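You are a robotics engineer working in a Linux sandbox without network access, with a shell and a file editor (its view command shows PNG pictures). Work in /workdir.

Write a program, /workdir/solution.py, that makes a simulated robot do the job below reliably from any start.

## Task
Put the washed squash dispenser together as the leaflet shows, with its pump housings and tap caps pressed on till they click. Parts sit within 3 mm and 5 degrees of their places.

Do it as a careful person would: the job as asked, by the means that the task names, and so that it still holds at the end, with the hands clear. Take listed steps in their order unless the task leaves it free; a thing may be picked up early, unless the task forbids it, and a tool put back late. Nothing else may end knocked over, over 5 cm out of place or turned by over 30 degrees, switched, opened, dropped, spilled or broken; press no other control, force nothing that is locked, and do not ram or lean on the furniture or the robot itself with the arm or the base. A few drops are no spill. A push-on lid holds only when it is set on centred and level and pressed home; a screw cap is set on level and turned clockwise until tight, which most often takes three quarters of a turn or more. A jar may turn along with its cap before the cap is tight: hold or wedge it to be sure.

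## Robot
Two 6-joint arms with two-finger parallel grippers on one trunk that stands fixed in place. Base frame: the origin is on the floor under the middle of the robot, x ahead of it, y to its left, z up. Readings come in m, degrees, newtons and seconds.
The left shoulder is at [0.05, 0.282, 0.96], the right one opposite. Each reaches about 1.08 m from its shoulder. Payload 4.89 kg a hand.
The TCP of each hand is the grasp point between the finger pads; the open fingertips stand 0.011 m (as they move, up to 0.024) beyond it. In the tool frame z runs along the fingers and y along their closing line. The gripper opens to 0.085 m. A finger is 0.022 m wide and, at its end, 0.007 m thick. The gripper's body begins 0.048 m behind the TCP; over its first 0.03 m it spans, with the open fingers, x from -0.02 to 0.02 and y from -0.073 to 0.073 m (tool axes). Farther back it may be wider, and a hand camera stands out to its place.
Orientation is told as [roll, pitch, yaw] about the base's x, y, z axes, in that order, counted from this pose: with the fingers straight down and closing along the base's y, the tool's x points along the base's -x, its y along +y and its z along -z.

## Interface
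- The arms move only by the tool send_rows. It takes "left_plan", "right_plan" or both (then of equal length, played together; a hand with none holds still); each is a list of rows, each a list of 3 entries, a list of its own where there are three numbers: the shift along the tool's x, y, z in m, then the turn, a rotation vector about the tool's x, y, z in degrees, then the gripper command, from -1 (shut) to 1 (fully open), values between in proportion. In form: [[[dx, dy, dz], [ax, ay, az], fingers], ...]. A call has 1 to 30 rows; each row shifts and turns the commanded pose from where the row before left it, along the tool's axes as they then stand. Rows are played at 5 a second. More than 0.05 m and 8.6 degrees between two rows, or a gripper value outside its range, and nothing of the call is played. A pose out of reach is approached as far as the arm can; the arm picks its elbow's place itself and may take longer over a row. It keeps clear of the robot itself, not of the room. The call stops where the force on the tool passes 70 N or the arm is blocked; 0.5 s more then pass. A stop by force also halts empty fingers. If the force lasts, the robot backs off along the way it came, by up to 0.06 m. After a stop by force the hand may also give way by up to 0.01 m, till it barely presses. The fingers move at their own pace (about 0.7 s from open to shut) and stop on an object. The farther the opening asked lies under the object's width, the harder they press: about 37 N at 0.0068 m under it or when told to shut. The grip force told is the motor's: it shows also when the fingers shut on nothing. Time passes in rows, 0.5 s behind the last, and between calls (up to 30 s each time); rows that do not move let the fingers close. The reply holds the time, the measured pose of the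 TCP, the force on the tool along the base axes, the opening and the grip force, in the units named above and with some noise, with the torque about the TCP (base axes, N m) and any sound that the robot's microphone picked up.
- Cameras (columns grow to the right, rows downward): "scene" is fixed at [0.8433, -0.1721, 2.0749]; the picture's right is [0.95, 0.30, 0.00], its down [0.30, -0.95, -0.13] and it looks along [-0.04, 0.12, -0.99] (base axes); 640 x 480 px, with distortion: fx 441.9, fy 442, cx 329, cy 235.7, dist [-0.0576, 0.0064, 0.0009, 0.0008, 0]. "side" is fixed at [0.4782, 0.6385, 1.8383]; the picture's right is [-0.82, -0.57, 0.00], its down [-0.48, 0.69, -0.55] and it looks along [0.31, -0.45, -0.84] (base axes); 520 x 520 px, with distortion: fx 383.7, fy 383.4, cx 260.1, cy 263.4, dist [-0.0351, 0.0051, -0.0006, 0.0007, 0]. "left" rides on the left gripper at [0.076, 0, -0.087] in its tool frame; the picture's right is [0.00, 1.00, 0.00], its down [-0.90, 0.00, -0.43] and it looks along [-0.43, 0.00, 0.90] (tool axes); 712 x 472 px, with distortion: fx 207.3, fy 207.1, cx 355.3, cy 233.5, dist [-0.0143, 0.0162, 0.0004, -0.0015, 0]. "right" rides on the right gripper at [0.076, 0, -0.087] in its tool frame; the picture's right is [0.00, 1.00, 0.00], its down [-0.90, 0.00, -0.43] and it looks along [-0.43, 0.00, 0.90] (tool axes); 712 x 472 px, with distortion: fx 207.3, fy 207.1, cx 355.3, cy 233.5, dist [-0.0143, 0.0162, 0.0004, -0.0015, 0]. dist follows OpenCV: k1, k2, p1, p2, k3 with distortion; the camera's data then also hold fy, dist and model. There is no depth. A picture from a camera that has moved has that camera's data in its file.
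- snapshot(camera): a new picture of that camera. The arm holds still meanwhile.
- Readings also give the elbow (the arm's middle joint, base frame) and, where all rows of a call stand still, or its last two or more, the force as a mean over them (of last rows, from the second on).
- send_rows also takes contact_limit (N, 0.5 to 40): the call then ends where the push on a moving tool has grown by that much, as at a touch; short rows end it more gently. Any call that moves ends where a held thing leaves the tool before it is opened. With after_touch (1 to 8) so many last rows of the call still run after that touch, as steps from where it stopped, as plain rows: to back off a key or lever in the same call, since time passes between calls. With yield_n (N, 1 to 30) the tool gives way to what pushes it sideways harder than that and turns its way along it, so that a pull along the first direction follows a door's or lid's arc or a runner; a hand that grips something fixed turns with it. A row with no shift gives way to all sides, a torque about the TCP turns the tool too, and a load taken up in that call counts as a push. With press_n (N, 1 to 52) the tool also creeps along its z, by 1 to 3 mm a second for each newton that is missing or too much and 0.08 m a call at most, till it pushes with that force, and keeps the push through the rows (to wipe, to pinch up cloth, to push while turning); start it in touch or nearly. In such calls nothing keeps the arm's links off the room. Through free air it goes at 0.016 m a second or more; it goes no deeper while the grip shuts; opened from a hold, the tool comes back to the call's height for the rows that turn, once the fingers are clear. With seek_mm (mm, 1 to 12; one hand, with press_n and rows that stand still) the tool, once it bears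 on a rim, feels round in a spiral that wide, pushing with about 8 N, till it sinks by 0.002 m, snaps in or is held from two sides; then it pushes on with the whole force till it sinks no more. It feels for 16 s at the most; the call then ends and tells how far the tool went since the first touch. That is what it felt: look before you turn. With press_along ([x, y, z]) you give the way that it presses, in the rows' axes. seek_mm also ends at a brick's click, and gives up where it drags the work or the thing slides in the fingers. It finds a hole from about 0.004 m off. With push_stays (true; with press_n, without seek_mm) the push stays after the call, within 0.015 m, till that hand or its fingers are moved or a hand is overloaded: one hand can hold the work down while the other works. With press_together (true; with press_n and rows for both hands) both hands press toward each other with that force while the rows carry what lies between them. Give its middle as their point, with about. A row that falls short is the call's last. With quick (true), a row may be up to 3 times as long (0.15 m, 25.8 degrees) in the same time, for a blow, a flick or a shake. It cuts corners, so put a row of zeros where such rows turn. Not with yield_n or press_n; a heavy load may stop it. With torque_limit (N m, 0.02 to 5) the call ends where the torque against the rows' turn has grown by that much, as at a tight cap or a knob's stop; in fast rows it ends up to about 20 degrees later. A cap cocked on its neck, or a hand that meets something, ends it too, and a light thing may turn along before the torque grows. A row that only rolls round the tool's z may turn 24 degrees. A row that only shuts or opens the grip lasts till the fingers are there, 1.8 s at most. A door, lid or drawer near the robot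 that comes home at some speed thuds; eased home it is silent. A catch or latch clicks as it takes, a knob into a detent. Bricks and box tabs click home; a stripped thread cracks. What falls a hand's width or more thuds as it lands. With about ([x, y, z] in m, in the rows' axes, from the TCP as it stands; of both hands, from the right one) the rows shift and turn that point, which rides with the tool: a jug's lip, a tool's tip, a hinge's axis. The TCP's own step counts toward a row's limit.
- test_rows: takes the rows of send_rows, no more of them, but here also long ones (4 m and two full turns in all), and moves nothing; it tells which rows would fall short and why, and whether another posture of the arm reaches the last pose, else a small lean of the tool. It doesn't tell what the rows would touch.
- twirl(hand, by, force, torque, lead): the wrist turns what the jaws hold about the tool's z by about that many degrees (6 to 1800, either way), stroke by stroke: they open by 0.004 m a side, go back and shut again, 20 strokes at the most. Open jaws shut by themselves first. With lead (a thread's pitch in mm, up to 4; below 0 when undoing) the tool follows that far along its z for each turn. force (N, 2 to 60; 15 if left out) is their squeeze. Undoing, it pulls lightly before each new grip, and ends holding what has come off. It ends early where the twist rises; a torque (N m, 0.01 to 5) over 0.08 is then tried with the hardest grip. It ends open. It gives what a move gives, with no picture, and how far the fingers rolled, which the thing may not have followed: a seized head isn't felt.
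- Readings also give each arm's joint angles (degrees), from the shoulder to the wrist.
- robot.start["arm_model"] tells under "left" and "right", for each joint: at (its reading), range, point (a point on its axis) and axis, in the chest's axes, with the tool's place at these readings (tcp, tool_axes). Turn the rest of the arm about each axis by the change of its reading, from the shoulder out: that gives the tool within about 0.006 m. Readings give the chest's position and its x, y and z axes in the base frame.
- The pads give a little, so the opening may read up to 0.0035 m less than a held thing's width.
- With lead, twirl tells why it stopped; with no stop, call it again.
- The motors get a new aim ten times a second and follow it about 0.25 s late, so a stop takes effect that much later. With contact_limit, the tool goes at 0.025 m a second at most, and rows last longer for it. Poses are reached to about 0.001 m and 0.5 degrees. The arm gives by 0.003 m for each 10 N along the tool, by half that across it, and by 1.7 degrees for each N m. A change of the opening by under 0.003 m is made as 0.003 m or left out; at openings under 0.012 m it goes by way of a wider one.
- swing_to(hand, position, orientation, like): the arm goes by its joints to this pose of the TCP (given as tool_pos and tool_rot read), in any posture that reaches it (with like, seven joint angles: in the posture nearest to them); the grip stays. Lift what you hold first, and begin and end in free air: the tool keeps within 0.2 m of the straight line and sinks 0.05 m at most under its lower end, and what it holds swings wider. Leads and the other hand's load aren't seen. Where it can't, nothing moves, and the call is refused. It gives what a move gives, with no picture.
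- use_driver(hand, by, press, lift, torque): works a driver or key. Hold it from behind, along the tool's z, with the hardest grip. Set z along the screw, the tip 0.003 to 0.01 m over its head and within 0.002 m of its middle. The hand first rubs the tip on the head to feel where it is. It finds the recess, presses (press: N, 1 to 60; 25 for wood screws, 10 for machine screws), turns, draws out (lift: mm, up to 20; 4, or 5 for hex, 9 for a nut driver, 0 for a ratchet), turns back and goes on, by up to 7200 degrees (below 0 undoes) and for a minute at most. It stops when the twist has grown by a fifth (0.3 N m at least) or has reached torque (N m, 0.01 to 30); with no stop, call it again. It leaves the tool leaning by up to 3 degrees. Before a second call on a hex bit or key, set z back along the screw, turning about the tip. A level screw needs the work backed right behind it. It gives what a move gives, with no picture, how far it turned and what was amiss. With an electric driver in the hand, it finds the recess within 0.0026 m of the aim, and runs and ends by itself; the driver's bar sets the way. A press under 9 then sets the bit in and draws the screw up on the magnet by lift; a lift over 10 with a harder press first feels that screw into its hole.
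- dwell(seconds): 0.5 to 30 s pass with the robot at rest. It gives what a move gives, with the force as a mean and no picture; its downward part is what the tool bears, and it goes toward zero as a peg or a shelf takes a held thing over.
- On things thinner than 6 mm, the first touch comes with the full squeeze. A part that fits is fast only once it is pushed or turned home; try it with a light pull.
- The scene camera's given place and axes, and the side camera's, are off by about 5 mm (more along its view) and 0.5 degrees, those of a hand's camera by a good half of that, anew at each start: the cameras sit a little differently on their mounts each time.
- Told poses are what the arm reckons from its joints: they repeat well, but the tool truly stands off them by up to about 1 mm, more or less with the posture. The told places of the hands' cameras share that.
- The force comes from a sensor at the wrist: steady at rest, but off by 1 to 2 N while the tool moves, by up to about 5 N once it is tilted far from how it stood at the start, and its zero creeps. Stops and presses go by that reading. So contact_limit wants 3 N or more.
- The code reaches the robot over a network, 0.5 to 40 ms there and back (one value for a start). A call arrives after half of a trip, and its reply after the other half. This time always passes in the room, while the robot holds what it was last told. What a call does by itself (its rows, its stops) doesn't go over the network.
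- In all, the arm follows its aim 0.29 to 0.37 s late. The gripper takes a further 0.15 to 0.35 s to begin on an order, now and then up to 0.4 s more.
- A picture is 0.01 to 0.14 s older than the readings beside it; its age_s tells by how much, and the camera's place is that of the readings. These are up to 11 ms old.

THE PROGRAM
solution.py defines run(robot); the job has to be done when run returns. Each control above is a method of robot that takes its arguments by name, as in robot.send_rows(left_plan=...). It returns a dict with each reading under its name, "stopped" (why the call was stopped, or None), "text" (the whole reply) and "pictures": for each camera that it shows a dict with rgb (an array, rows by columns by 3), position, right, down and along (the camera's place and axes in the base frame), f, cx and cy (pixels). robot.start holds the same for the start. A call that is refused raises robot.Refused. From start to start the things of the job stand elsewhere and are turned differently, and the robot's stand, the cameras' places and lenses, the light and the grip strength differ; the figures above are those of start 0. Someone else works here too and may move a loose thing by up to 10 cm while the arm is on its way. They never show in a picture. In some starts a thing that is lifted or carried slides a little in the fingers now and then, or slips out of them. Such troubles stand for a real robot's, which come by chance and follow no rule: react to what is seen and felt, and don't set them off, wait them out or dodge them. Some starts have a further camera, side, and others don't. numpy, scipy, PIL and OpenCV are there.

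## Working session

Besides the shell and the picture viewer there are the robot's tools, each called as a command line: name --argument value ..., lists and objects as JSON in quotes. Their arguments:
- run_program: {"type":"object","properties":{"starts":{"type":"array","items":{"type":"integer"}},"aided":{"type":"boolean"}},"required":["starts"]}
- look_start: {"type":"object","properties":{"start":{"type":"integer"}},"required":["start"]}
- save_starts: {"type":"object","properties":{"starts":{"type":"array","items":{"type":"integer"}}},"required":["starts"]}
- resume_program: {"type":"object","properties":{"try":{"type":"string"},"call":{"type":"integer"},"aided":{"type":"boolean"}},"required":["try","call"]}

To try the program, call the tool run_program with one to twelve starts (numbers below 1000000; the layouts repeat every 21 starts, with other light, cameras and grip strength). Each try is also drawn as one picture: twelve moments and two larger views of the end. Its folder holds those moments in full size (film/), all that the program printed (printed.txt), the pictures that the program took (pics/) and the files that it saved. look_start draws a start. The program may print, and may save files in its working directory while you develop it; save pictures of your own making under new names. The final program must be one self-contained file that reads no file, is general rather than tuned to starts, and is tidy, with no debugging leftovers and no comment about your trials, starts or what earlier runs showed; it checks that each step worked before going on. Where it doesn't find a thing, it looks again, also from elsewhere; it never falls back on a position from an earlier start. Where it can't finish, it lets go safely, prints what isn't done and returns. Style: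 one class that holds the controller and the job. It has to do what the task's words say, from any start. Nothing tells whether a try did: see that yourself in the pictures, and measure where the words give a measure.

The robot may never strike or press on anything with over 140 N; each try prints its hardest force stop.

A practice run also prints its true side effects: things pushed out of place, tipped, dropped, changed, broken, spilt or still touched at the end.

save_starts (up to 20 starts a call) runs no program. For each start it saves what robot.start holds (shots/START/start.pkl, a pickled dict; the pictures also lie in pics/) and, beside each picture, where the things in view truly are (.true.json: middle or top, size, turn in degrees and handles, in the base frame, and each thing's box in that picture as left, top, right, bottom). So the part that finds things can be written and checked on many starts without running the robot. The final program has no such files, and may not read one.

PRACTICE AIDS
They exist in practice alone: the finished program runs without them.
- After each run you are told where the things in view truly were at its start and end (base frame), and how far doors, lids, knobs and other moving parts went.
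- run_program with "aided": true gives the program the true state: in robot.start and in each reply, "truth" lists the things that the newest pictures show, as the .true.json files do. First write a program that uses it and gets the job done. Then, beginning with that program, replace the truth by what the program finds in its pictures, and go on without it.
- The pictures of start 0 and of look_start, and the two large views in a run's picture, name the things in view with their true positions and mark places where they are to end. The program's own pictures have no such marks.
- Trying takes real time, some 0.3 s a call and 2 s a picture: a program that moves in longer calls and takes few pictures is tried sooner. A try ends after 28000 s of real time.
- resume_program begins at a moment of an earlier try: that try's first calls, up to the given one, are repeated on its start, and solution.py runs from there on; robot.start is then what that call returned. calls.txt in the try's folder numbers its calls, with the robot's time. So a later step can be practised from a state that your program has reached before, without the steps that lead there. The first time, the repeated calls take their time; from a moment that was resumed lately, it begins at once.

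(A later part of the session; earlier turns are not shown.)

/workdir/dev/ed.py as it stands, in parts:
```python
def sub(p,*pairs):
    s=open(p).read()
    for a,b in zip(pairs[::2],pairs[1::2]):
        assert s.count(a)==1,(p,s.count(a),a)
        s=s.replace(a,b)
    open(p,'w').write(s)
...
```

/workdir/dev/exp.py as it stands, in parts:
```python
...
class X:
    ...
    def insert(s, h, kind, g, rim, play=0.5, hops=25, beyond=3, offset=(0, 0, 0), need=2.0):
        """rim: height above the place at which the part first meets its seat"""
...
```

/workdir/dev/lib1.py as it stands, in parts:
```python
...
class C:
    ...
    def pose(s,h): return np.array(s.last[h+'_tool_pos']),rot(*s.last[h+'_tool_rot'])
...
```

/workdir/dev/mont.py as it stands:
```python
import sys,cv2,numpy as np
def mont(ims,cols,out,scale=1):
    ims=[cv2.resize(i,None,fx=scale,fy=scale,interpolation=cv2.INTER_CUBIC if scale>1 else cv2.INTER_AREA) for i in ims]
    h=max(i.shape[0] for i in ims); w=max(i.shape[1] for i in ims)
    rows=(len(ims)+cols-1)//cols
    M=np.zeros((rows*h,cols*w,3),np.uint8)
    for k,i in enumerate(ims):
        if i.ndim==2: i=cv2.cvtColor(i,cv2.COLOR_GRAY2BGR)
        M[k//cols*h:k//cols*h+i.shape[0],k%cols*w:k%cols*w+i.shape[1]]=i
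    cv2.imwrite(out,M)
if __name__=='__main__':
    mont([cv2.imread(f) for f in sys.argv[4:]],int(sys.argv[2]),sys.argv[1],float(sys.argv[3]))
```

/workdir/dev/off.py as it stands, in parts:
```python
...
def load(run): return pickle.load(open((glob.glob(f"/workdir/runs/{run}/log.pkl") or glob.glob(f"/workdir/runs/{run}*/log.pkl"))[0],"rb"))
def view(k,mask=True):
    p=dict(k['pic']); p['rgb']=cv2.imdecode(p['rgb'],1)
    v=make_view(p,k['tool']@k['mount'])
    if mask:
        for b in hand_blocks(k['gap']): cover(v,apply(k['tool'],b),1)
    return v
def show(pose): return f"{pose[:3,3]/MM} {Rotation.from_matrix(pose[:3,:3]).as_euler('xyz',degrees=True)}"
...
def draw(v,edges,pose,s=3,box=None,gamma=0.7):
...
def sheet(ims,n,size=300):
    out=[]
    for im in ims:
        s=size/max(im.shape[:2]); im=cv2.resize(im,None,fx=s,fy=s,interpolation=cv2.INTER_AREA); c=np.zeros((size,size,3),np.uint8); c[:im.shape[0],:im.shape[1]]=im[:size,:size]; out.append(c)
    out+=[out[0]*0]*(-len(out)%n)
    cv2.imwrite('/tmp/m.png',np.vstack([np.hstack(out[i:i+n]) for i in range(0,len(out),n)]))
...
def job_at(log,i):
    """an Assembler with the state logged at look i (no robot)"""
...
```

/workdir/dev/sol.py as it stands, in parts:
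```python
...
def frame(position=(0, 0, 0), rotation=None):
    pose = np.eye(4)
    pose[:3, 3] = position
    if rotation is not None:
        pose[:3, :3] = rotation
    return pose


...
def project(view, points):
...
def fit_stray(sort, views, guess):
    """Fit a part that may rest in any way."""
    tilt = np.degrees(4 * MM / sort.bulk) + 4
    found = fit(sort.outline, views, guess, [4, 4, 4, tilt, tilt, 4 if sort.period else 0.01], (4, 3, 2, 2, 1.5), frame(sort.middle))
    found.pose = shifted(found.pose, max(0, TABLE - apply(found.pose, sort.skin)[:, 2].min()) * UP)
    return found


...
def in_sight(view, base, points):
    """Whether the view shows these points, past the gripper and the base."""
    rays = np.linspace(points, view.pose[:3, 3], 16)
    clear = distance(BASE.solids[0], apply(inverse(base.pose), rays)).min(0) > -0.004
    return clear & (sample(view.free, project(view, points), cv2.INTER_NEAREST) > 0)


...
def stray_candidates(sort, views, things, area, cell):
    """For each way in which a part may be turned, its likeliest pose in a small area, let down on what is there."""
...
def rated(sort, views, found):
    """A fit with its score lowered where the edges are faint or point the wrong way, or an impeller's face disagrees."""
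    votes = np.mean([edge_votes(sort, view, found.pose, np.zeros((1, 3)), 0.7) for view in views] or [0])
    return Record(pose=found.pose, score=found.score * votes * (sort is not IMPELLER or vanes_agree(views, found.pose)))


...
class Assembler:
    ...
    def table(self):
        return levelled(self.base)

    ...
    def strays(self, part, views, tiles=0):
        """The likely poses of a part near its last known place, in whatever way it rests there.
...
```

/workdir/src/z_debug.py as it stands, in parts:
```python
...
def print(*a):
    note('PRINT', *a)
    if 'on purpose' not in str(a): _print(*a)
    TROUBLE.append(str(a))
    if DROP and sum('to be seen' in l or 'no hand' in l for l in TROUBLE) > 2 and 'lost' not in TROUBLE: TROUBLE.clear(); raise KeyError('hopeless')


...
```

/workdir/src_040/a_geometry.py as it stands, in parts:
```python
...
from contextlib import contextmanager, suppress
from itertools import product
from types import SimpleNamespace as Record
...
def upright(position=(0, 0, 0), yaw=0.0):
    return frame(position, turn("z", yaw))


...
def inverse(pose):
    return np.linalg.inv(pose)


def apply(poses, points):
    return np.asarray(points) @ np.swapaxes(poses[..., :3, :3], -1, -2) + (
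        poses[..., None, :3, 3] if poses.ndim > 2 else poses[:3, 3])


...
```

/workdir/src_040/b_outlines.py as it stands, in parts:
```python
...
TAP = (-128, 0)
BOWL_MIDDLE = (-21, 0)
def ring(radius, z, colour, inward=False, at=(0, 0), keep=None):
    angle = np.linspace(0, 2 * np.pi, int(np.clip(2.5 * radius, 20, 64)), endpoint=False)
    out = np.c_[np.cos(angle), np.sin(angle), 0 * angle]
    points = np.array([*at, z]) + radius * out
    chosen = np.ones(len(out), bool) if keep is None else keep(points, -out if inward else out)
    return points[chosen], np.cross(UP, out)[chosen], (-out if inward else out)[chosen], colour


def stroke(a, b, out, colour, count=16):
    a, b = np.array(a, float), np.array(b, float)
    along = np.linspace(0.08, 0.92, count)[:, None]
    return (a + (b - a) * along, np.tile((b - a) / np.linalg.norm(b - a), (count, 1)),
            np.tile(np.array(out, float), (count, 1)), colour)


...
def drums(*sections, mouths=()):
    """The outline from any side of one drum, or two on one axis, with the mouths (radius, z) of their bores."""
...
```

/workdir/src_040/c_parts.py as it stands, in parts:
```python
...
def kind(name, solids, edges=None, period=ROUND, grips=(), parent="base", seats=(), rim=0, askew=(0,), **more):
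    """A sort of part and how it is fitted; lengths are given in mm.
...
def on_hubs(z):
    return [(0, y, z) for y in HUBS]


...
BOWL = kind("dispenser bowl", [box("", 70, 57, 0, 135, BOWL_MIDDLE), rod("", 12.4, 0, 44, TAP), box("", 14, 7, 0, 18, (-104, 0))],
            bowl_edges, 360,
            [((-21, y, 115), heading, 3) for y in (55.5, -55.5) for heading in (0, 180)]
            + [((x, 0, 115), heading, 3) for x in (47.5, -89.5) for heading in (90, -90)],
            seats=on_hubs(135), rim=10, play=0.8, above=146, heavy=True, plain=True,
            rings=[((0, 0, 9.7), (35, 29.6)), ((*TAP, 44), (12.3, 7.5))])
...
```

```bash
cd /workdir && cat src/b_outlines.py
```

```text
# ---------------------------------------------------------------- outlines (mm, in the part's frame)
# An edge is (points, tangents, outward directions, channel); eye is the camera's place.

HUBS = (63, -63)
TAP = (-128, 0)
BOWL_MIDDLE = (-21, 0)


def ring(radius, z, colour, inward=False, at=(0, 0), keep=None):
    angle = np.linspace(0, 2 * np.pi, int(np.clip(2.5 * radius, 20, 64)), endpoint=False)
    out = np.c_[np.cos(angle), np.sin(angle), 0 * angle]
    points = np.array([*at, z]) + radius * out
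    chosen = np.ones(len(out), bool) if keep is None else keep(points, -out if inward else out)
    return points[chosen], np.cross(UP, out)[chosen], (-out if inward else out)[chosen], colour


def stroke(a, b, out, colour, count=16):
    a, b = np.array(a, float), np.array(b, float)
    along = np.linspace(0.08, 0.92, count)[:, None]
    return (a + (b - a) * along, np.tile((b - a) / np.linalg.norm(b - a), (count, 1)),
            np.tile(np.array(out, float), (count, 1)), colour)


def facing(eye, wanted=True):
    return lambda points, out: (((eye - points) * out).sum(1) > 0) == wanted


def flanks(eye, radius, low, high, colour, at=(0, 0)):
    """The two straight sides of a cylinder's silhouette."""
    away = eye[:2] - at
    if np.linalg.norm(away) * (high - low) < 4 * np.linalg.norm(eye - [*at, high]) or np.linalg.norm(away) < 1.5 * radius:
        return []
    edges = []
    for side in (-1, 1):
        angle = np.arctan2(away[1], away[0]) + side * np.arccos(radius / np.linalg.norm(away))
        out = np.array([np.cos(angle), np.sin(angle), 0])
        foot = np.array([*at, 0]) + radius * out
        edges.append(stroke(foot + low * UP, foot + high * UP, out, colour, 6))
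    return edges


def drum(eye, radius, low, high, colour):
    return [ring(radius, high, colour, keep=facing(eye, eye[2] < high)),
            ring(radius, low, colour, keep=facing(eye, eye[2] > low))] + flanks(eye, radius, low, high, colour)


def slab(eye, half_x, half_y, low, high, colour, centre=0.0):
    edges = []
    for out, along in (((1, 0), (0, 1)), ((-1, 0), (0, 1)), ((0, 1), (1, 0)), ((0, -1), (1, 0))):
        middle = np.array(out) * (half_x, half_y) + (centre, 0)
        reach = np.array(along) * (half_x, half_y)
        z = low if (eye[:2] - middle) @ out > 0 else high
        edges.append(stroke([*(middle - reach), z], [*(middle + reach), z], [*out, 0], colour,
                            int(8 + reach.sum() / 4)))
    return edges


def offset(edges, eye, shift):
    return [(points + shift, *rest) for points, *rest in edges(eye - shift)]


def clear_of(eye, edges, radius, low, high, colour):
    """The edges without what a drum hides of them, and without what is lost against it in its own colour."""
    kept = []
    for points, tangents, outs, shade in edges:
        rays = points - eye
        first, last = np.clip(np.sort((np.array([low, high]) - eye[2]) / rays[:, 2:]), 0, 2 if shade == colour else 0.99).T
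        nearest = np.clip(-rays[:, :2] @ eye[:2] / (rays[:, :2] ** 2).sum(1), first, last)
        clear = (first == last) | (np.hypot(*(eye[:2] + nearest[:, None] * rays[:, :2]).T) > radius)
        kept.append((points[clear], tangents[clear], outs[clear], shade))
    return kept


def drums(*sections, mouths=()):
    """The outline from any side of one drum, or two on one axis, with the mouths (radius, z) of their bores."""
    def edges(eye):
        found = [drum(eye, *section) for section in sections]
        if len(sections) > 1:
            found = [clear_of(eye, own, *other) for own, other in zip(found, sections[::-1])]
        return sum(found, []) + [ring(radius, z, sections[0][3], True) for radius, z in mouths
                                 if (eye[2] - z if z else -eye[2]) > 0.6 * np.hypot(*eye[:2])]
    return edges


def seal_edges(eye):
    near, far = (9, 0.5) if eye[2] > 5 else (0.5, 9)
    return drum(eye, 29, 0.5, 9.3, "red") + [ring(23.1, near, "red", True, keep=facing(eye, False)),
                                             ring(23.1, far, "red", True, keep=facing(eye))]


def seated_seal_edges(eye):
    return clear_of(eye, drum(eye, 29.2, 0.5, 9.3, "red"), 24, 10, 30, "light")


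def bush_edges(eye):
    return [ring(5.95, 14, "white"), ring(3.2, 14, "white", True)]


def shaded_bush_edges(eye):
    return [ring(6, 14, "any"), ring(3.6, 0, "any", True)]


def seated_bush_edges(eye):
    return [ring(5.95, 14, "any"), ring(3.8, 14, "white", True)]


def impeller_edges(eye):
    return drum(eye, 17.9, 0, 6.5, "dark")


def housing_edges(eye):
    return drum(eye, 25.3, 0.3, 27.3, "blue") + [ring(6.3, 40, "blue", True)]


def tube_edges(eye):
    return [ring(6, 64, "white"), ring(3.8, 64, "white", True)] + flanks(eye, 6, 20, 60, "white")


def piston_edges(eye):
    return ([ring(5.9, 44, "white", keep=facing(eye, False)), ring(6.8, 0.5, "red", keep=facing(eye))]
            + flanks(eye, 6, 24, 44, "white") + flanks(eye, 6.8, 0, 22, "red"))


def cap_edges(eye):
    return drum(eye, 16.8, 0, 24, "dark") + drum(eye, 9.7, 24, 30, "red")


def pan_edges(eye):
    return slab(eye, 28, 105, 0.5, 21.7, "dark")


def pan_hollow_edges(eye):
    floor = [edge for edge in slab(eye, 25, 102, 2, 2, "light") if (edge[0][0] - eye) @ edge[2][0] > 0.15 * eye[2]]
    return slab(eye, 24.6, 101.7, 22, 22, "any") + floor


def grid_edges(eye):
    return slab(eye, 23.5, 100.5, 0, 17, "steel")


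def grid_top_edges(eye):
    return slab(eye, 23.5, 100.5, 17, 17, "steel")


def lid_edges(eye):
    return slab(eye, 71.7, 58.7, 7.7, 10, "dark")


def tap_edges(eye):
    return [ring(12.3, 44, "white", at=TAP), ring(7.5, 44, "white", True, at=TAP)]


def filled_tap_edges(eye):
    return [ring(12.3, 44, "white", at=TAP)] + flanks(eye, 12.3, 24, 44, "white", TAP)


def rim_edges(eye):
    return slab(eye, 70.2, 56.7, 134.7, 134.7, "white", BOWL_MIDDLE[0])


def capped_bowl_edges(eye):
    return rim_edges(eye) + offset(cap_edges, eye, [*TAP, 37])


def bowl_edges(eye):
    return [ring(35, 9.7, "light", keep=facing(eye, False)), ring(29.6, 9.7, "light", True)] + tap_edges(eye) + rim_edges(eye)


def base_edges(eye, housings=()):
    """housings: the sides (y) of the hubs that a housing hides."""
    edges = []
    for y in HUBS:
        edges += offset(housing_edges, eye, [0, y, 159.5]) if y in housings else [ring(21.8, 163, "light", at=(0, y))]
    if eye[0] < 50:
        edges.append(stroke([55.4, -115, 133.5], [55.4, 115, 133.5], [1, 0, 0], "dark", 30))
    z = 0 if eye[0] < -171 else 10
    if eye[0] < -80:
        edges.append(stroke([-171.4, -128, z], [-171.4, 128, z], [-1, 0, 0], "dark", 30))
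    for side in (-1, 1):
        if side * eye[1] < 120:
            edges.append(stroke([-85, side * 129, 139], [45, side * 129, 139], [0, side, 0], "dark", 20))
        if eye[0] < -100:
            z = 0 if side * eye[1] > 130 else 10
            edges.append(stroke([-171, side * 130.4, z], [-105, side * 130.4, z], [0, side, 0], "dark", 10))
    return edges


# Straight edges of one open finger and the palm: two ends, the outward direction and the number of samples.
GRIPPER_LINES = [
    ((12.09, -71.54, -59.43), (12.11, -73.58, -43.15), (0.7, -0.7, -0.1), 16),
    ((-11.56, -59.94, -55.39), (-11.58, -61.69, -41.83), (-0.5, 0.8, 0.1), 12),
    ((17.04, -39.35, -54.9), (16.9, -30.83, -64.94), (0.2, -0.7, -0.6), 12),
    ((16.66, -30.55, -46.85), (16.7, -21.04, -57.95), (0.0, 0.8, 0.7), 12),
    ((-9.12, -41.9, 3.91), (-9.94, -42.29, -25.84), (-0.4, 0.9, 0.0), 12),
    ((7.1, -42.06, 10.6), (-6.6, -42.23, 10.95), (0.0, 0.9, 0.4), 6),
    ((11.85, -47.55, 7.58), (10.74, -42.38, 8.99), (0.8, 0.0, 0.6), 5),
    ((7.38, -55.86, -10.14), (7.2, -56.02, -21.95), (0.6, -0.8, 0.0), 6),
    ((7.48, -66.29, -32.35), (6.66, -61.72, -29.75), (0.7, -0.2, 0.7), 6),
    ((10.01, -14.39, -47.32), (9.82, -8.0, -47.19), (0.5, 0.0, 0.9), 6),
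    ((9.91, -6.28, -47.7), (9.72, -1.28, -48.94), (0.4, 0.2, 0.9), 5),
]


def gripper_edges(eye):
    return [stroke(*(np.array(line[:3]) * [1, side, 1]), "dark", line[3]) for line in GRIPPER_LINES for side in (-1, 1)]
```

```bash
cd /workdir && cat > /tmp/a.py <<'E'
import sys; sys.path.insert(0,'dev')
from off import *
log=load('040_start98')
ims=[]
P=np.array([0.951,-0.394,0.8])
for i in range(104,135):
    v=view(log[i]); p=project(v,P[None])[0]; d=np.linalg.norm(v.pose[:3,3]-P)
    if 60<p[0]<650 and 40<p[1]<400 and d<0.5:
        r=int(207*0.15/d); x0,y0=max(0,int(p[0]-r)),max(0,int(p[1]-r))
        im=v.rgb[y0:y0+2*r,x0:x0+2*r,::-1].copy(); im=cv2.resize(im,(400,400),interpolation=cv2.INTER_CUBIC); cv2.putText(im,f'{i} {d:.2f}',(5,20),0,0.6,(0,255,255),2); ims.append(im)
sheet(ims[:12],4,400)
E
python3 /tmp/a.py; sed -n 70,100p dev/off.py
```

```text
    """an Assembler with the state logged at look i (no robot)"""
    k=log[i]; j=blank(k['base']); j.hand=k['hand']; j.base.seat=None; j.clicked=False; j.surveys=1
    j.parts=[Record(kind=KINDS[n],pose=p,seat=None) for n,p,s in k['parts']]
    for sort in dict.fromkeys(id(s) for s in LEAFLET_ORDER):
        for part,(_,_,seated) in zip(j.parts,k['parts']):
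            if seated and id(part.kind)==sort: part.seat=min(j.free_seats(part.kind),key=lambda seat:apart(seat.parent.pose@seat.place,part.pose))
    j.reply={}
    for h in SIDE:
        tool=k['tool'] if h==j.hand else frame([0.42,0.3*SIDE[h],1.02],FINGERS_DOWN)
        j.reply.update({h+'_tool_pos':tool[:3,3],h+'_tool_rot':Rotation.from_matrix(tool[:3,:3]@FINGERS_DOWN).as_euler('xyz',degrees=True),h+'_finger_gap':k['gap']})
    j.fingers=k['gap']; j.aim=k['tool']
    if k['load']:
        sort=KINDS[k['load'][0]]; held=k['load'][1]
        g=min(sort.grasps,key=lambda g:apart(g.tool,inverse(held))+angle_between(g.tool,inverse(held))/1000)
        j.load=Record(part=sorted([p for p in j.parts if p.kind is sort],key=lambda p:bool(p.seat))[0],grasp=g,held=held); j.fingers=0
    return j
```

View /tmp/m.png

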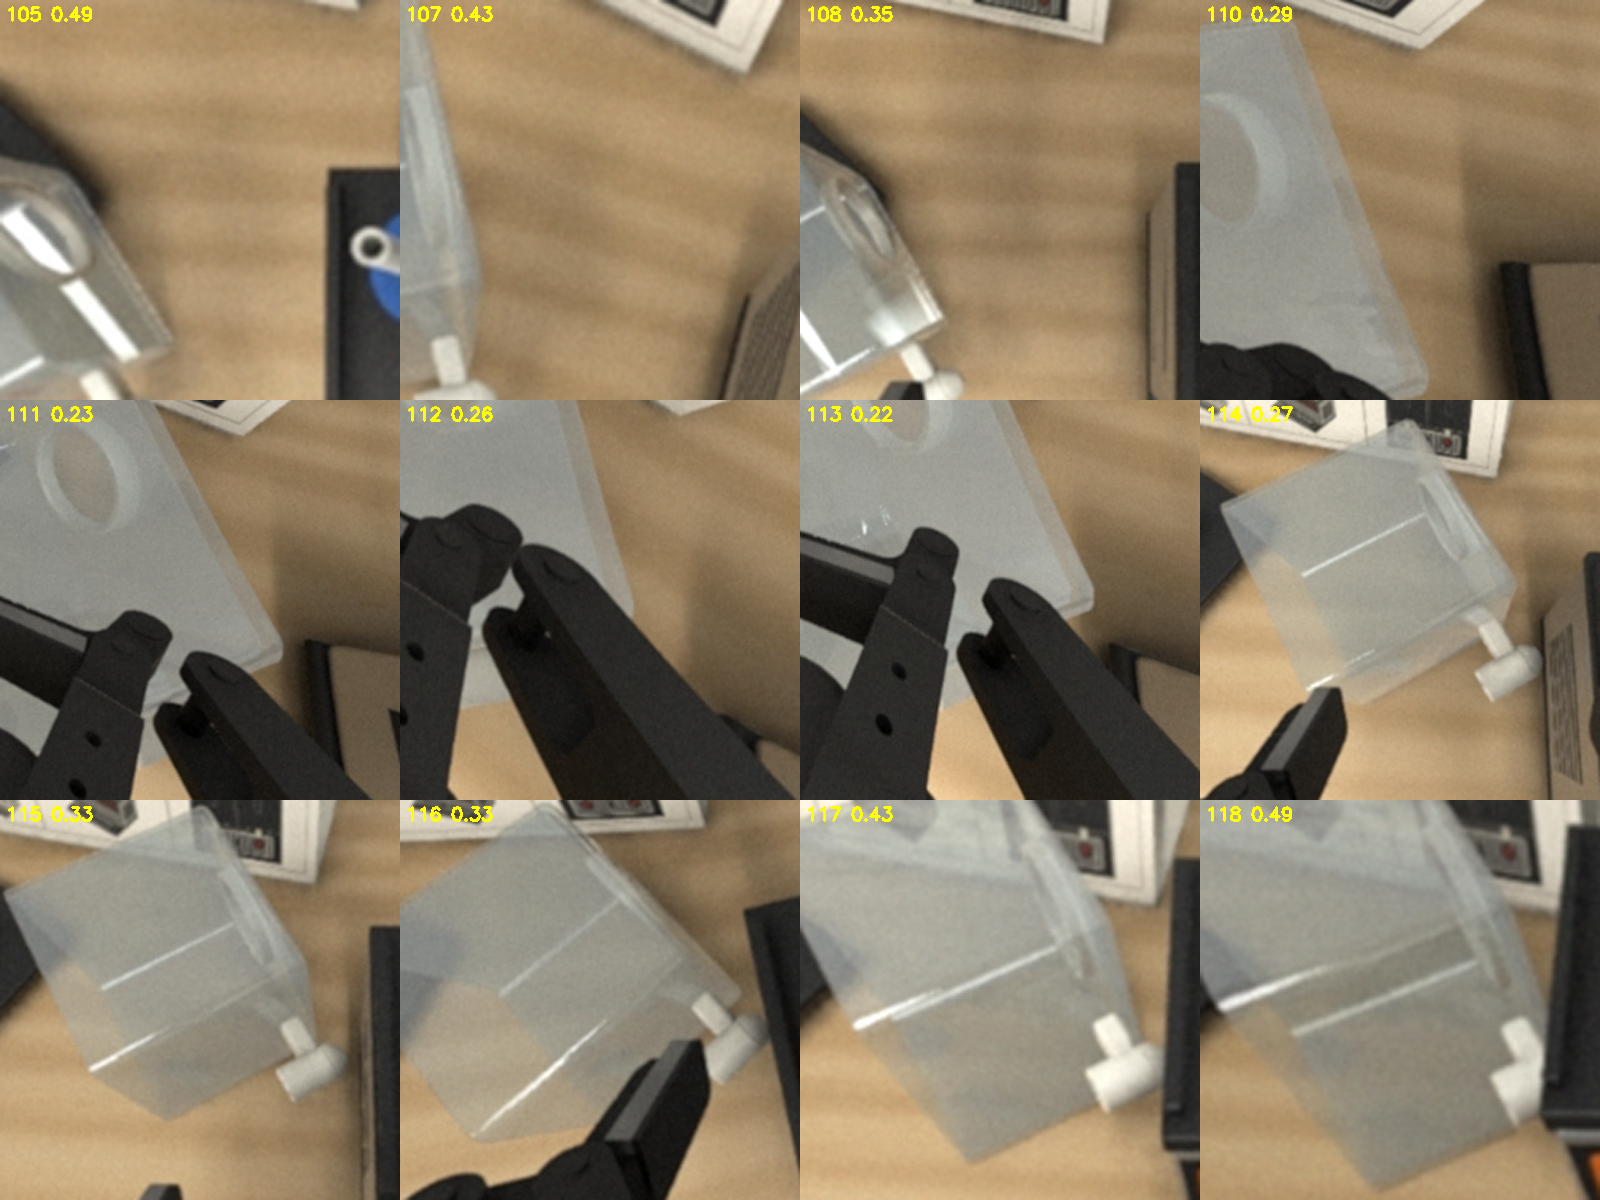

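```bash
cd /workdir && for d in runs/032_* runs/035_* runs/040_*; do n=$(grep -c "SLIP" $d/notes.txt); if [ $n != 0 ]; then echo -n "$(basename $d): "; grep -A1 "SLIP" $d/notes.txt | grep -v "^--" | paste - - | sed -E 's/ +SLIP \[ *([-0-9.]+) +([-0-9.]+) +([-0-9.]+) *\].*look ([0-9]+) (\w+) (\w+).*again: the (.*) slipped.*/\7 z\3 \6;/' | tr '\n' ' '; echo; fi; done; sed -n 1,269p src/a_geometry.py | grep -n "^def \|^[A-Z_]* =" | cut -c1-150
```

```text
032_start65: bowl lid z325.4 install; bowl lid z90.5 install; 
032_start66: drip pan z84. rise; dispenser bowl z276.1 install; 
032_start70: tap piston z247.9 install; 
032_start71: bowl seal z82.2 rise; 
032_start73: dispenser bowl z355.1 install; bowl lid z85.4 rise; 
035_start77: dispenser bowl z425.8 install; 
035_start78: tap piston z267.6 install; 
035_start80: drip pan z83.4 install; 
035_start81: pump housing z200.2 install; 
035_start82: spray tube z106.7 install; 
035_start84: dispenser bowl z265.1 install; bowl lid z90.8 rise; 
035_start87: bowl seal z82.2 install; 
040_start90: bowl seal z78.5 install; spray tube z105.4 install; 
040_start92: pump bush z160.4 install; 
040_start97: drip pan z86.7 rise; drip pan z87.4 line_up; drip pan z96.2 rise; 
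040_start98: dispenser bowl z191.2 rise; dispenser bowl z418.6 install; 
040_start99: impeller z78.6 rise; impeller z117.6 install; tap cap z125.3 install; tap cap z83.6 install; bowl lid z90.5 install; 
17:MM = 0.001
18:UP = np.array([0.0, 0.0, 1.0])
19:TABLE = 0.74
20:SIDE = {"left": 1, "right": -1}
25:def frame(position=(0, 0, 0), rotation=None):
33:def turn(axes, degrees):
37:def spin(vector):
41:def spin_of(rotation):
45:def upright(position=(0, 0, 0), yaw=0.0):
49:def shifted(poses, shift):
55:def inverse(pose):
59:def apply(poses, points):
64:def yaw_of(pose):
68:def tilt_of(poses):
72:def lies(pose):
77:def apart(first, second):
81:def angle_between(first, second):
90:FINGERS_DOWN = np.diag([-1.0, 1.0, -1.0])
92:STRETCH = UPPER_ARM + FOREARM
93:OPEN = 0.085
94:CAMERA_MOUNT = frame([0.0764, 0, -0.0868], turn("y", -25.57) @ turn("z", 90))
97:def leaning(heading, lean):
102:def shoulder(hand):
106:def posture_for(hand, poses):
122:def arm_at(hand, postures):
143:def strain(postures, spare=1.0):
151:def raised(posture, height):
158:def routes(start, end):
170:def through(hand, postures, step):
180:def swivel(hand, start, end):
189:def cheapest_chain(pairs, weights, count):
200:def fingertip(gap):
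205:def pinch(point, heading, lean, gap):
213:def hand_blocks(gap):
225:def finger_balls(gap):
233:def body_balls(gap):
246:def box(colour, half_x, half_y, low, high, at=(0, 0), radius=0, wall=np.inf):
251:def rod(colour, radius, low, high, at=(0, 0), wall=np.inf):
255:def distance(solid, points):
263:def skin(solid, spacing=0.03):
```

```bash
cd /workdir && cp -r src src_041 && cat dev/ed.py && sed -n 60,135p src/a_geometry.py && sed -n 176,269p src/a_geometry.py
```

```text
def sub(p,*pairs):
    s=open(p).read()
    for a,b in zip(pairs[::2],pairs[1::2]):
        assert s.count(a)==1,(p,s.count(a),a)
        s=s.replace(a,b)
    open(p,'w').write(s)
def between(p,a,b,new):
    s=open(p).read(); i=s.index(a); j=s.index(b,i) if b else len(s)
    open(p,'w').write(s[:i]+new+s[j:])
    return np.asarray(points) @ np.swapaxes(poses[..., :3, :3], -1, -2) + (
        poses[..., None, :3, 3] if poses.ndim > 2 else poses[:3, 3])


def yaw_of(pose):
    return np.degrees(np.arctan2(pose[1, 0], pose[0, 0]))


def tilt_of(poses):
    return np.degrees(np.arccos(np.clip(poses[..., 2, 2], -1, 1)))


def lies(pose):
    """Whether a part at this pose is on its side."""
    return tilt_of(pose) > 45


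def apart(first, second):
    return np.linalg.norm(first[..., :3, 3] - second[..., :3, 3], axis=-1)


def angle_between(first, second):
    trace = (first[..., :3, :3] * second[..., :3, :3]).sum((-1, -2))
    return np.degrees(np.arccos(np.clip((trace - 1) / 2, -1, 1)))


# ---------------------------------------------------------------- arm and hand
# A posture is: pan (degrees), how far the forearm's end is out and up from the shoulder (m),
# and the wrist's pitch, swing and roll (degrees).

FINGERS_DOWN = np.diag([-1.0, 1.0, -1.0])
UPPER_ARM, FOREARM, WRIST_ASIDE, WRIST_AHEAD, HAND = 0.425, 0.392, 0.134, 0.1, 0.242
STRETCH = UPPER_ARM + FOREARM
OPEN = 0.085
CAMERA_MOUNT = frame([0.0764, 0, -0.0868], turn("y", -25.57) @ turn("z", 90))


def leaning(heading, lean):
    """Tool axes with the camera towards the heading, the fingers leaning that way and closing level."""
    return turn("yz", [-lean, heading]) @ FINGERS_DOWN @ turn("z", 180)


def shoulder(hand):
    return np.array([0.06, 0.42 * SIDE[hand], 0.96])


def posture_for(hand, poses):
    x, y, z = (poses[..., :3, i] for i in range(3))
    wrist = poses[..., :3, 3] - HAND * z - shoulder(hand)
    radius = np.maximum(np.hypot(wrist[..., 0], wrist[..., 1]), WRIST_ASIDE)
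    pan = np.arctan2(wrist[..., 1], wrist[..., 0]) + SIDE[hand] * np.arcsin(WRIST_ASIDE / radius)
    ahead = np.stack([np.cos(pan), np.sin(pan), 0 * pan], -1)
    left = np.cross(UP, ahead)
    axis = np.cross(z, left)
    axis /= np.linalg.norm(axis, axis=-1, keepdims=True) + 1e-9
    wrist = wrist - WRIST_AHEAD * axis
    pitch = np.arctan2(axis[..., 2], (axis * ahead).sum(-1))
    swing = np.arcsin(np.clip((z * left).sum(-1), -1, 1))
    roll = np.arctan2((axis * y).sum(-1), -(axis * x).sum(-1))
    return np.stack([np.degrees(pan), (wrist * ahead).sum(-1), wrist[..., 2], *np.degrees([pitch, swing, roll])], -1)


def arm_at(hand, postures):
    """Tool poses for postures, and the corners of the arm from the elbow to the wrist."""
    pan, out, up, pitch, swing, roll = np.moveaxis(postures[..., None], -2, 0)
    pan, pitch, swing, roll = np.radians([pan, pitch, swing, roll])
    ahead = np.concatenate([np.cos(pan), np.sin(pan), 0 * pan], -1)
    left = np.cross(UP, ahead)
    span = np.hypot(out, up)
    lift = np.arctan2(out, up) - np.arccos(np.clip((span**2 + UPPER_ARM**2 - FOREARM**2) / (2 * span * UPPER_ARM), -1, 1))
    elbow = shoulder(hand) + UPPER_ARM * (ahead * np.sin(lift) + UP * np.cos(lift))
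    first = shoulder(hand) + out * ahead + up * UP
    second = first - SIDE[hand] * WRIST_ASIDE * left
    axis = ahead * np.cos(pitch) + UP * np.sin(pitch)
    third = second + WRIST_AHEAD * axis
    z = (ahead * np.sin(pitch) - UP * np.cos(pitch)) * np.cos(swing) + left * np.sin(swing)
        path.extend(np.linspace(start, end, int(rows) + 2)[1:])


def swivel(hand, start, end):
    """How the tool turns between two poses, the way round that the wrist allows: by how many degrees about
    the vertical, and by which rotation vector of its own."""
    pan, *_, roll = posture_for(hand, end) - posture_for(hand, start)
    yaw = np.degrees(np.arctan2(end[1, 1], end[0, 1]) - np.arctan2(start[1, 1], start[0, 1]))
    yaw += 360 * round((pan - roll - yaw) / 360)
    return yaw, spin_of(start[:3, :3].T @ turn("z", -yaw) @ end[:3, :3])


def cheapest_chain(pairs, weights, count):
    """The nodes on the cheapest way from the first of so many to the second; none where they aren't joined."""
    usable = np.isfinite(weights)
    graph = coo_matrix((weights[usable], tuple(pairs[usable].T)), (count, count))
    before = dijkstra(graph, directed=False, indices=1, return_predecessors=True)[1]
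    chain = [0]
    while chain[-1] > 1 or len(chain) == 1:
        chain.append(before[chain[-1]])
    return chain if chain[-1] == 1 else []


def fingertip(gap):
    """How far the fingertips stand beyond the TCP at this opening."""
    return np.sqrt(0.0575**2 - (gap / 2 - 0.0055) ** 2) - 0.033


def pinch(point, heading, lean, gap):
    """The tool's pose with the point under the pads and the lowest finger corner level with it."""
    axes = leaning(heading, lean)
    edge = axes @ [-0.009 * np.clip(lean / 45, -1, 1), 0, fingertip(gap)]
    corner = axes @ [-0.011 * np.sign(lean), 0, fingertip(gap)]
    return frame(np.array(point) - [edge[0], edge[1], corner[2]], axes)


def hand_blocks(gap):
    """Convex pieces that cover the gripper as its own camera sees it (tool axes)."""
    y, tip = gap / 2 / MM, fingertip(gap) / MM
    outlines = [(12, [(y, tip), (y + 8, tip), (y + 8, tip - 38), (y, tip - 38)]),
                (8, [(y + 6, tip - 6), (y + 14, tip - 12), (y + 15, tip - 38), (y + 28, tip - 46), (y + 6, tip - 50)]),
                (19, [(y + 1, tip - 42), (y + 13, tip - 38), (y + 16, tip - 46), (20, -80), (5, -75)]),
                (14, [(y + 18, tip - 46), (y + 31, tip - 45), (max(y + 30, 60), -75), (y + 18, -75)]),
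                (20, [(0, -48), (24, -48), (30, -75), (0, -75)])]
    return [np.array([(x, side * b, c) for x in (-half, half) for b, c in points]) * MM
            for half, points in outlines for side in (-1, 1)]


def finger_balls(gap):
    """Balls (x, y, z, radius in tool axes) that fill the two fingers."""
    y, tip = gap / 2 / MM, fingertip(gap) / MM
    balls = [(x, y + 4, tip - back, 4) for x in (-7.5, 7.5) for back in (3.5, 14, 25, 36)]
    balls += [(0, y + 6, tip - 15, 8), (0, y + 8, tip - 30, 9)]
    return np.array([(x, side * b, c, r) for x, b, c, r in balls for side in (-1, 1)]) * MM


def body_balls(gap):
    """Balls that fill the rest of the hand: knuckles, palm, camera and shaft."""
    y, tip = gap / 2 / MM, fingertip(gap) / MM
    pairs = [(x, b, c, r) for x in (-8, 8) for b, c, r in
             ((y + 10, tip - 48, 11), (y + 24, tip - 51, 9), (max(y + 20, 48), -72, 12), (32, -74, 14), (12, -62, 14))]
    pairs += [(x, 10, c, 13) for x in (-49, -36) for c in (-90, -108)] + [(0, 12, -105, 34)]
    middle = [(81, 0, -97, 22), (55, 0, -112, 16), (0, 0, -135, 41), (0, 0, -170, 44), (0, 0, -205, 52)]
    return np.array([(x, side * b, c, r) for x, b, c, r in pairs for side in (-1, 1)] + middle) * MM


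# ---------------------------------------------------------------- solids (mm, in the part's frame)


def box(colour, half_x, half_y, low, high, at=(0, 0), radius=0, wall=np.inf):
    return Record(colour=colour, centre=np.array([*at, (low + high) / 2]) * MM, radius=radius * MM, wall=wall * MM,
                  half=np.array([half_x, half_y, (high - low) / 2]) * MM)


def rod(colour, radius, low, high, at=(0, 0), wall=np.inf):
    return box(colour, 0, 0, low, high, at, radius, wall)


def distance(solid, points):
    """Signed distance from points to a solid."""
    x, y, z = np.moveaxis(np.abs(points - solid.centre) - solid.half, -1, 0)
    flat = np.hypot(np.maximum(x, 0), np.maximum(y, 0)) + np.minimum(np.maximum(x, y), 0) - solid.radius
    flat = np.maximum(flat, -flat - solid.wall)
    return np.hypot(np.maximum(flat, 0), np.maximum(z, 0)) + np.minimum(np.maximum(flat, z), 0)


def skin(solid, spacing=0.03):
    """Points that are spread over a solid, its corners included."""
    x, y, z = (np.linspace(-half, half, int(np.ceil(2 * half / spacing)) + 1) for half in solid.half)
    if solid.radius:
        angles = np.linspace(0, 2 * np.pi, 12, endpoint=False)
        return solid.centre + [(solid.radius * np.cos(a), solid.radius * np.sin(a), c) for a in angles for c in z]
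    return solid.centre + list(product(x, y, z))
```

```bash
cd /workdir && head -16 src/a_geometry.py && python3 - <<'E'
import sys; sys.path.insert(0,'dev')
from ed import *
sub('src/a_geometry.py',"from itertools import product","from itertools import combinations, product")
sub('src/b_outlines.py','''def offset(edges, eye, shift):''','''def block(eye, half, centre, colour):
    """The silhouette of a box from any side."""
    edges = []
    for outs in map(np.array, combinations([*np.eye(3), *-np.eye(3)], 2)):
        shown, out = outs @ (eye - centre) > np.abs(outs) @ half, outs.sum(0)
        if out.any() and shown.sum() == 1:
            middle, reach = centre + out * half, np.cross(*outs) * half
            edges.append(stroke(middle - reach, middle + reach, out, colour, 12))
    return edges


def offset(edges, eye, shift):''',
'''def base_edges(eye, housings=()):''','''def bowl_outline(eye):
    tap = offset(drums((12.3, 0, 44, "white")), eye, [*TAP, 0])
    return block(eye, (70, 57, 67.5), (*BOWL_MIDDLE, 67.5), "white") + tap + [ring(29.6, 5, "light", True)]


def base_edges(eye, housings=()):''')
sub('src/c_parts.py',"seats=on_hubs(135), rim=10, play=0.8, above=146, heavy=True, plain=True,","seats=on_hubs(135), rim=10, play=0.8, above=146, heavy=True, plain=True, outline=bowl_outline, tilts=(0, 90),")
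E
./build.sh; cat > /tmp/a.py <<'E'
import sys; sys.path.insert(0,'dev')
from off import *
log=load('040_start98')
for i in range(102,122): print(i,log[i]['tag'][-40:],end='; ')
j=job_at(log,112)
lost=Record(kind=BOWL,pose=j.table()@upright([0.0178,0.148,0.276]),seat=None)
views=[view(log[i]) for i in range(104,112)]
print([ (p.kind.name,bool(p.seat)) for p in j.parts if not p.seat])
t=time.time(); r=j.strays(lost,views,1); print(time.time()-t)
for f in r: print(round(f.score,2),show(inverse(j.table())@f.pose),apply(f.pose,[-0.045,0,0.0675]))
sheet([draw(v,bowl_outline,r[0].pose) for v in views+[view(log[i]) for i in range(114,118)] if (np.abs(project(v,apply(r[0].pose,[BOWL.middle]))[0]-[356,236])<[356,236]).all()],4,400)
E
OMP_NUM_THREADS=1 python3 /tmp/a.py
```

```text
"""Puts the squash dispenser together in the leaflet's order.

Each part is found with the hand cameras, gripped with the fingers leaning, measured in the hand,
lowered on to its seat by touch and checked there before the next one is fetched.
"""
from contextlib import contextmanager, suppress
from itertools import product
from types import SimpleNamespace as Record

import cv2
import numpy as np
from scipy.sparse import coo_matrix
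from scipy.sparse.csgraph import dijkstra
from scipy.spatial import cKDTree
from scipy.spatial.transform import Rotation

102 run/assemble/install/install/take; 103 tall/install/survey/views_over/view_from; 104 tall/install/survey/views_over/view_from; 105 tall/install/survey/views_over/view_from; 106 tall/install/survey/views_over/view_from; 107 tall/install/survey/views_over/view_from; 108 tall/install/survey/views_over/view_from; 109 tall/install/survey/views_over/view_from; 110 ose_look/close_look/views_over/view_from; 111 ose_look/close_look/views_over/view_from; 112 ose_look/close_look/views_over/view_from; 113 ose_look/close_look/views_over/view_from; 114 ose_look/close_look/views_over/view_from; 115 ose_look/close_look/views_over/view_from; 116 ose_look/close_look/views_over/view_from; 117 ose_look/close_look/views_over/view_from; 118 ose_look/close_look/views_over/view_from; 119 ose_look/close_look/views_over/view_from; 120 ose_look/close_look/views_over/view_from; 121 ose_look/close_look/views_over/view_from; [('bowl lid', False), ('rack', False), ('tap cap', False), ('tap cap', False), ('tap piston', False), ('tap piston', False), ('bowl lid', False)]
49.1964545249939
0.09 [ 30.6  78.9 175.2] [17.8 -0.1 13.6] [ 0.8 -0.5  1. ]
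0.05 [-202.4  166.9    5.5] [ -5.3   0.3 -67.1] [ 0.7 -0.2  0.8]
0.04 [239.5 218.   57.8] [ 85.   -0.7 -77.7] [ 1.  -0.5  0.8]
```

View /tmp/m.png

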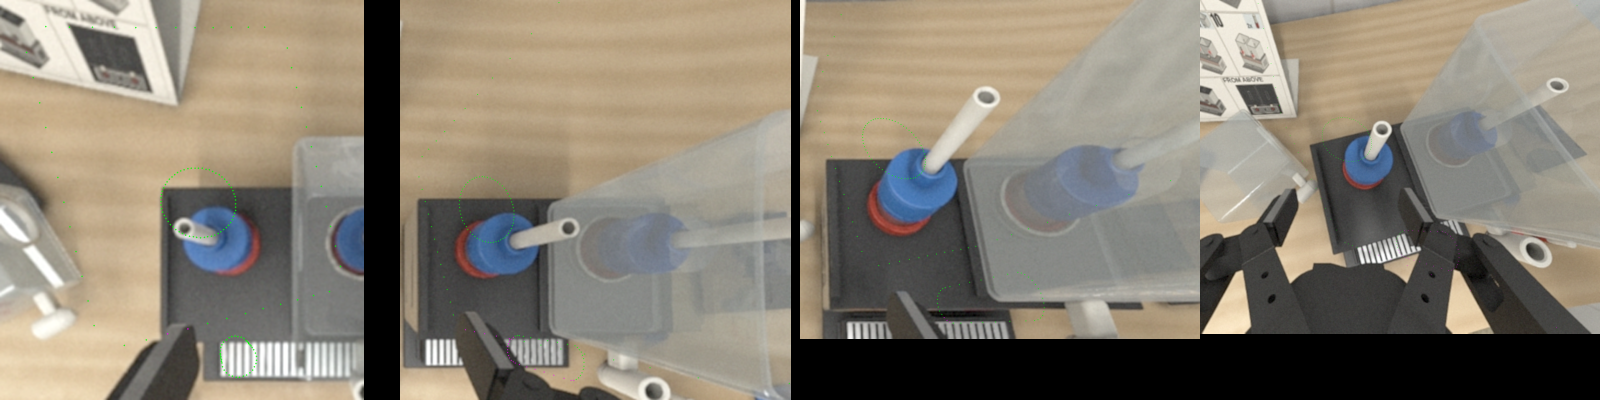

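```bash
cd /workdir && cat > /tmp/a.py <<'E'
import sys; sys.path.insert(0,'dev')
from off import *
log=load('040_start98')
j=job_at(log,112)
for p in j.parts:
    if not p.seat: print(p.kind.name, show(inverse(j.table())@p.pose))
ids=list(range(103,110))+list(range(113,116))
views=[view(log[i]) for i in ids]
area=Record(pose=j.table()@frame([0.05,0.244,0]),half=(0.07,0.07))
t=time.time()
c=sorted(stray_candidates(BOWL,views,[j.base],area,0.01),key=lambda e:-e.score)[:8]
print(time.time()-t)
fs=[]
for f in c:
    showing=[v for v in views if in_sight(v,j.base,apply(f.pose,[BOWL.middle]))]
    g=fit_stray(BOWL,showing,f.pose); r=rated(BOWL,showing,g); fs.append(r)
    print(round(f.score,2),show(inverse(j.table())@f.pose),len(showing),round(g.score,2),round(r.score,2),show(inverse(j.table())@g.pose))
r=max(fs,key=lambda f:f.score)
sheet([draw(v,bowl_outline,r.pose) for v in views if (np.abs(project(v,apply(r.pose,[BOWL.middle]))[0]-[356,236])<[356,236]).all()],4,400)
E
OMP_NUM_THREADS=1 python3 /tmp/a.py
```

```text
bowl lid [  -8.9 -386.1   -1.4] [-0.   0.   5.9]
rack [-208. -448.    0.] [-0.   0.  10.6]
tap cap [-177.2 -204.5   -0.3] [-0.  0. -0.]
tap cap [-204.5  171.     0.2] [-0.  0. -0.]
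tap piston [-272.7 -442.9   -0.1] [-0.  0. -0.]
tap piston [-205.1 -263.8   -0.4] [-0.  0. -0.]
bowl lid [110.5 431.1   5.9] [ -2.5  -0.4 143.5]
5.014811992645264
0.24 [167.6 219.1 140.4] [ 31.4 -90.    0. ] 5 0.11 0.02 [164.3 218.  145.3] [-135.7  -86.5  167.7]
0.24 [157.2 217.7 140.4] [ -5.4 -90.    0. ] 6 0.12 0.02 [157.1 217.9 142.5] [-179.7  -87.   173.8]
0.22 [172.5 219.5 140.4] [ 22.2 -90.    0. ] 5 0.12 0.02 [172.  216.6 140.3] [ -1.9 -88.6  22.5]
0.22 [ 60.7 237.4   0. ] [0.  0.  9.2] 7 0.04 0.0 [ 62.5 242.9   5.9] [ 2.4 -2.2 11.5]
0.21 [161.8 216.8 140.4] [-23.8 -90.    0. ] 6 0.11 0.01 [160.2 215.4 140.4] [-27.5 -89.3   1.4]
0.21 [ 21. 234.   0.] [-0.  0.  0.] 7 0.04 0.0 [ 18.8 239.5   5.4] [ 3.5  2.3 -0. ]
0.21 [167.4 218.5 140.4] [  3.8 -90.    0. ] 6 0.09 0.01 [165.5 219.5 141.9] [-130.5  -86.4  134.6]
0.21 [175.3 217.  140.4] [-14.6 -90.    0. ] 6 0.12 0.01 [173.6 215.5 143. ] [173.4 -87.6 171.6]<sys>:0: UserWarning: Gimbal lock detected. Setting third angle to zero since it is not possible to uniquely determine all angles.
```

View /tmp/m.png

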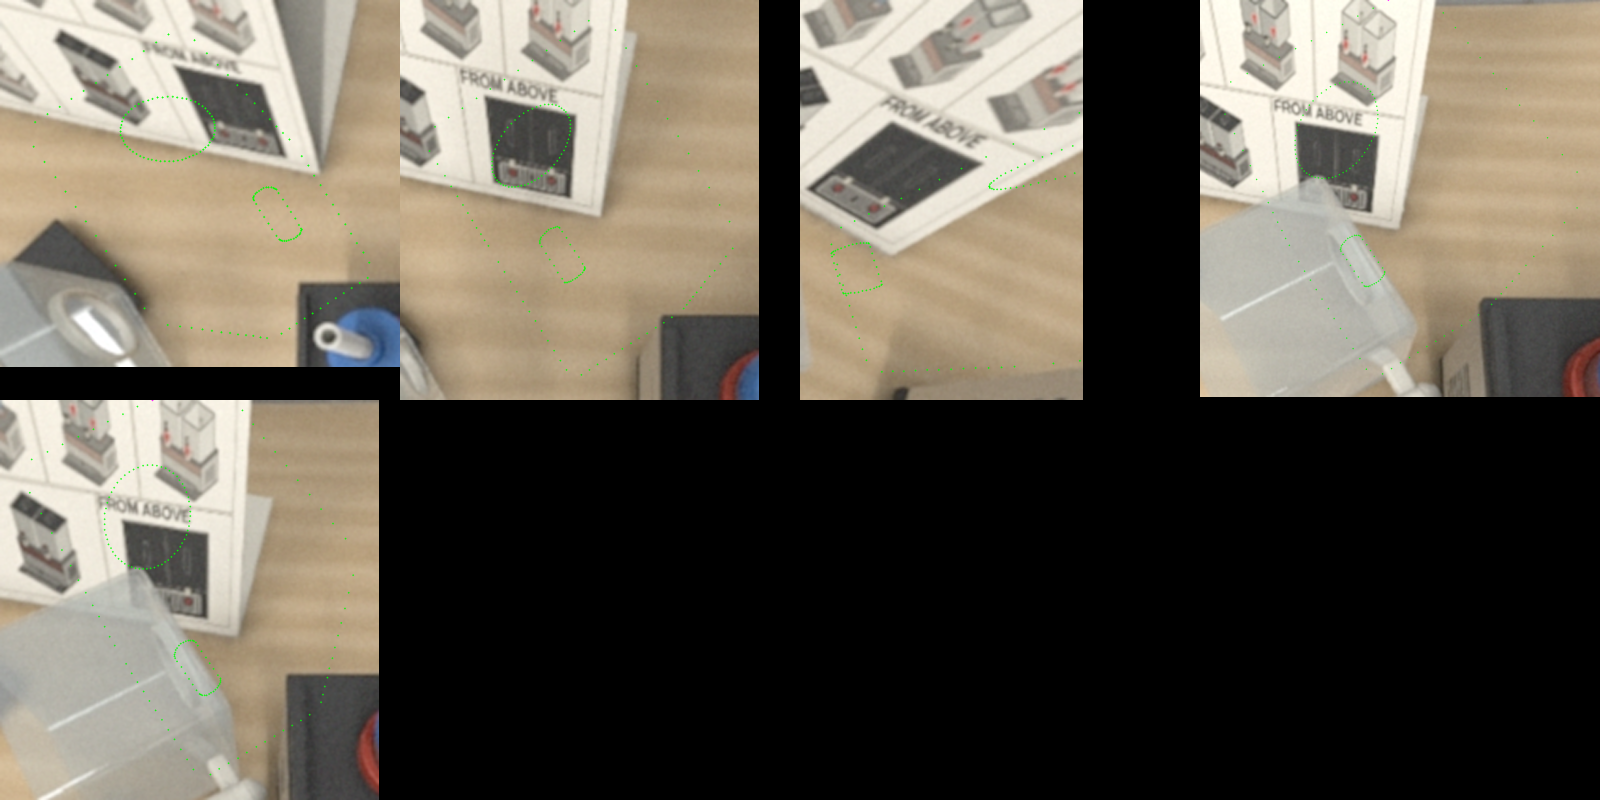

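```bash
cd /workdir && python3 - <<'E'
s=open('/tmp/a.py').read()
s=s.replace("area=Record(pose=j.table()@frame([0.05,0.244,0]),half=(0.07,0.07))","area=Record(pose=j.table()@frame([0.03,0.3,0]),half=(0.14,0.14))")
s=s.replace("t=time.time()","t=time.time(); raw=views")
s=s.replace("for p in j.parts:\n    if not p.seat: print(p.kind.name, show(inverse(j.table())@p.pose))\n","")
open('/tmp/a.py','w').write(s)
E
OMP_NUM_THREADS=1 python3 /tmp/a.py 2>&1 | grep -v Gimbal; tail -c 1500 runs/040_start98/printed.txt; ls runs/040_start98 runs/040_start98/film
```

```text
10.697267532348633
0.33 [240.5 214.7  57. ] [ 90.   0. -77.] 7 0.16 0.03 [237.1 218.6  59. ] [ 88.9   2.5 -76.3]
0.3 [239.2 234.6  57. ] [-90.    0.   84.6] 7 0.12 0.02 [234.5 234.   61.1] [-91.5   0.5  82.4]
0.29 [237.2 223.7  49. ] [-174.6   90.     0. ] 6 0.17 0.03 [238.2 221.   54.1] [161.7  88.  -23.1]
0.29 [240.6 233.3  57. ] [-90.    0.   75.4] 6 0.13 0.02 [236.6 235.   60.2] [-89.    0.4  75.6]
0.29 [133.1 418.7  57. ] [-90.    0.  176.5] 6 0.1 0.01 [131.  417.4  57.3] [-87.9   0.4 178.7]
0.29 [228.7 213.5  57. ] [ 90.    0.  -86.2] 7 0.14 0.01 [230.7 212.4  70.5] [ 95.6  -0.4 -87. ]
0.29 [240.2 232.   57. ] [-90.    0.   66.2] 6 0.15 0.02 [238.1 236.5  64.2] [-87.1  -4.7  67.7]
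0.28 [237.4 224.5  49. ] [176.2  90.    0. ] 6 0.17 0.03 [236.9 220.9  58.5] [147.7  86.2 -29.3]
trying again: the dispenser bowl slipped out of the fingers
trying again: the dispenser bowl slipped out of the fingers
trying again: the dispenser bowl is not to be seen
trying again: the dispenser bowl is not to be seen
trying again: the dispenser bowl is not to be seen
trying again: the dispenser bowl is not to be seen
stopped: the dispenser bowl is not to be seen; not done: dispenser bowl, tap piston, tap piston, tap cap, tap cap, bowl lid, bowl lid
pan ? grid3 seal seal bush bush impe impe hous hous tube tube bowl S S 3559s
runs/040_start98:
calls.txt
film
film.png
log.pkl
notes.txt
pics
printed.txt
solution.py

runs/040_start98/film:
00_0s.png
01_51s.png
02_126s.png
03_200s.png
04_311s.png
05_594s.png
06_735s.png
07_1005s.png
08_1296s.png
09_1655s.png
10_2359s.png
11_2596s.png
```

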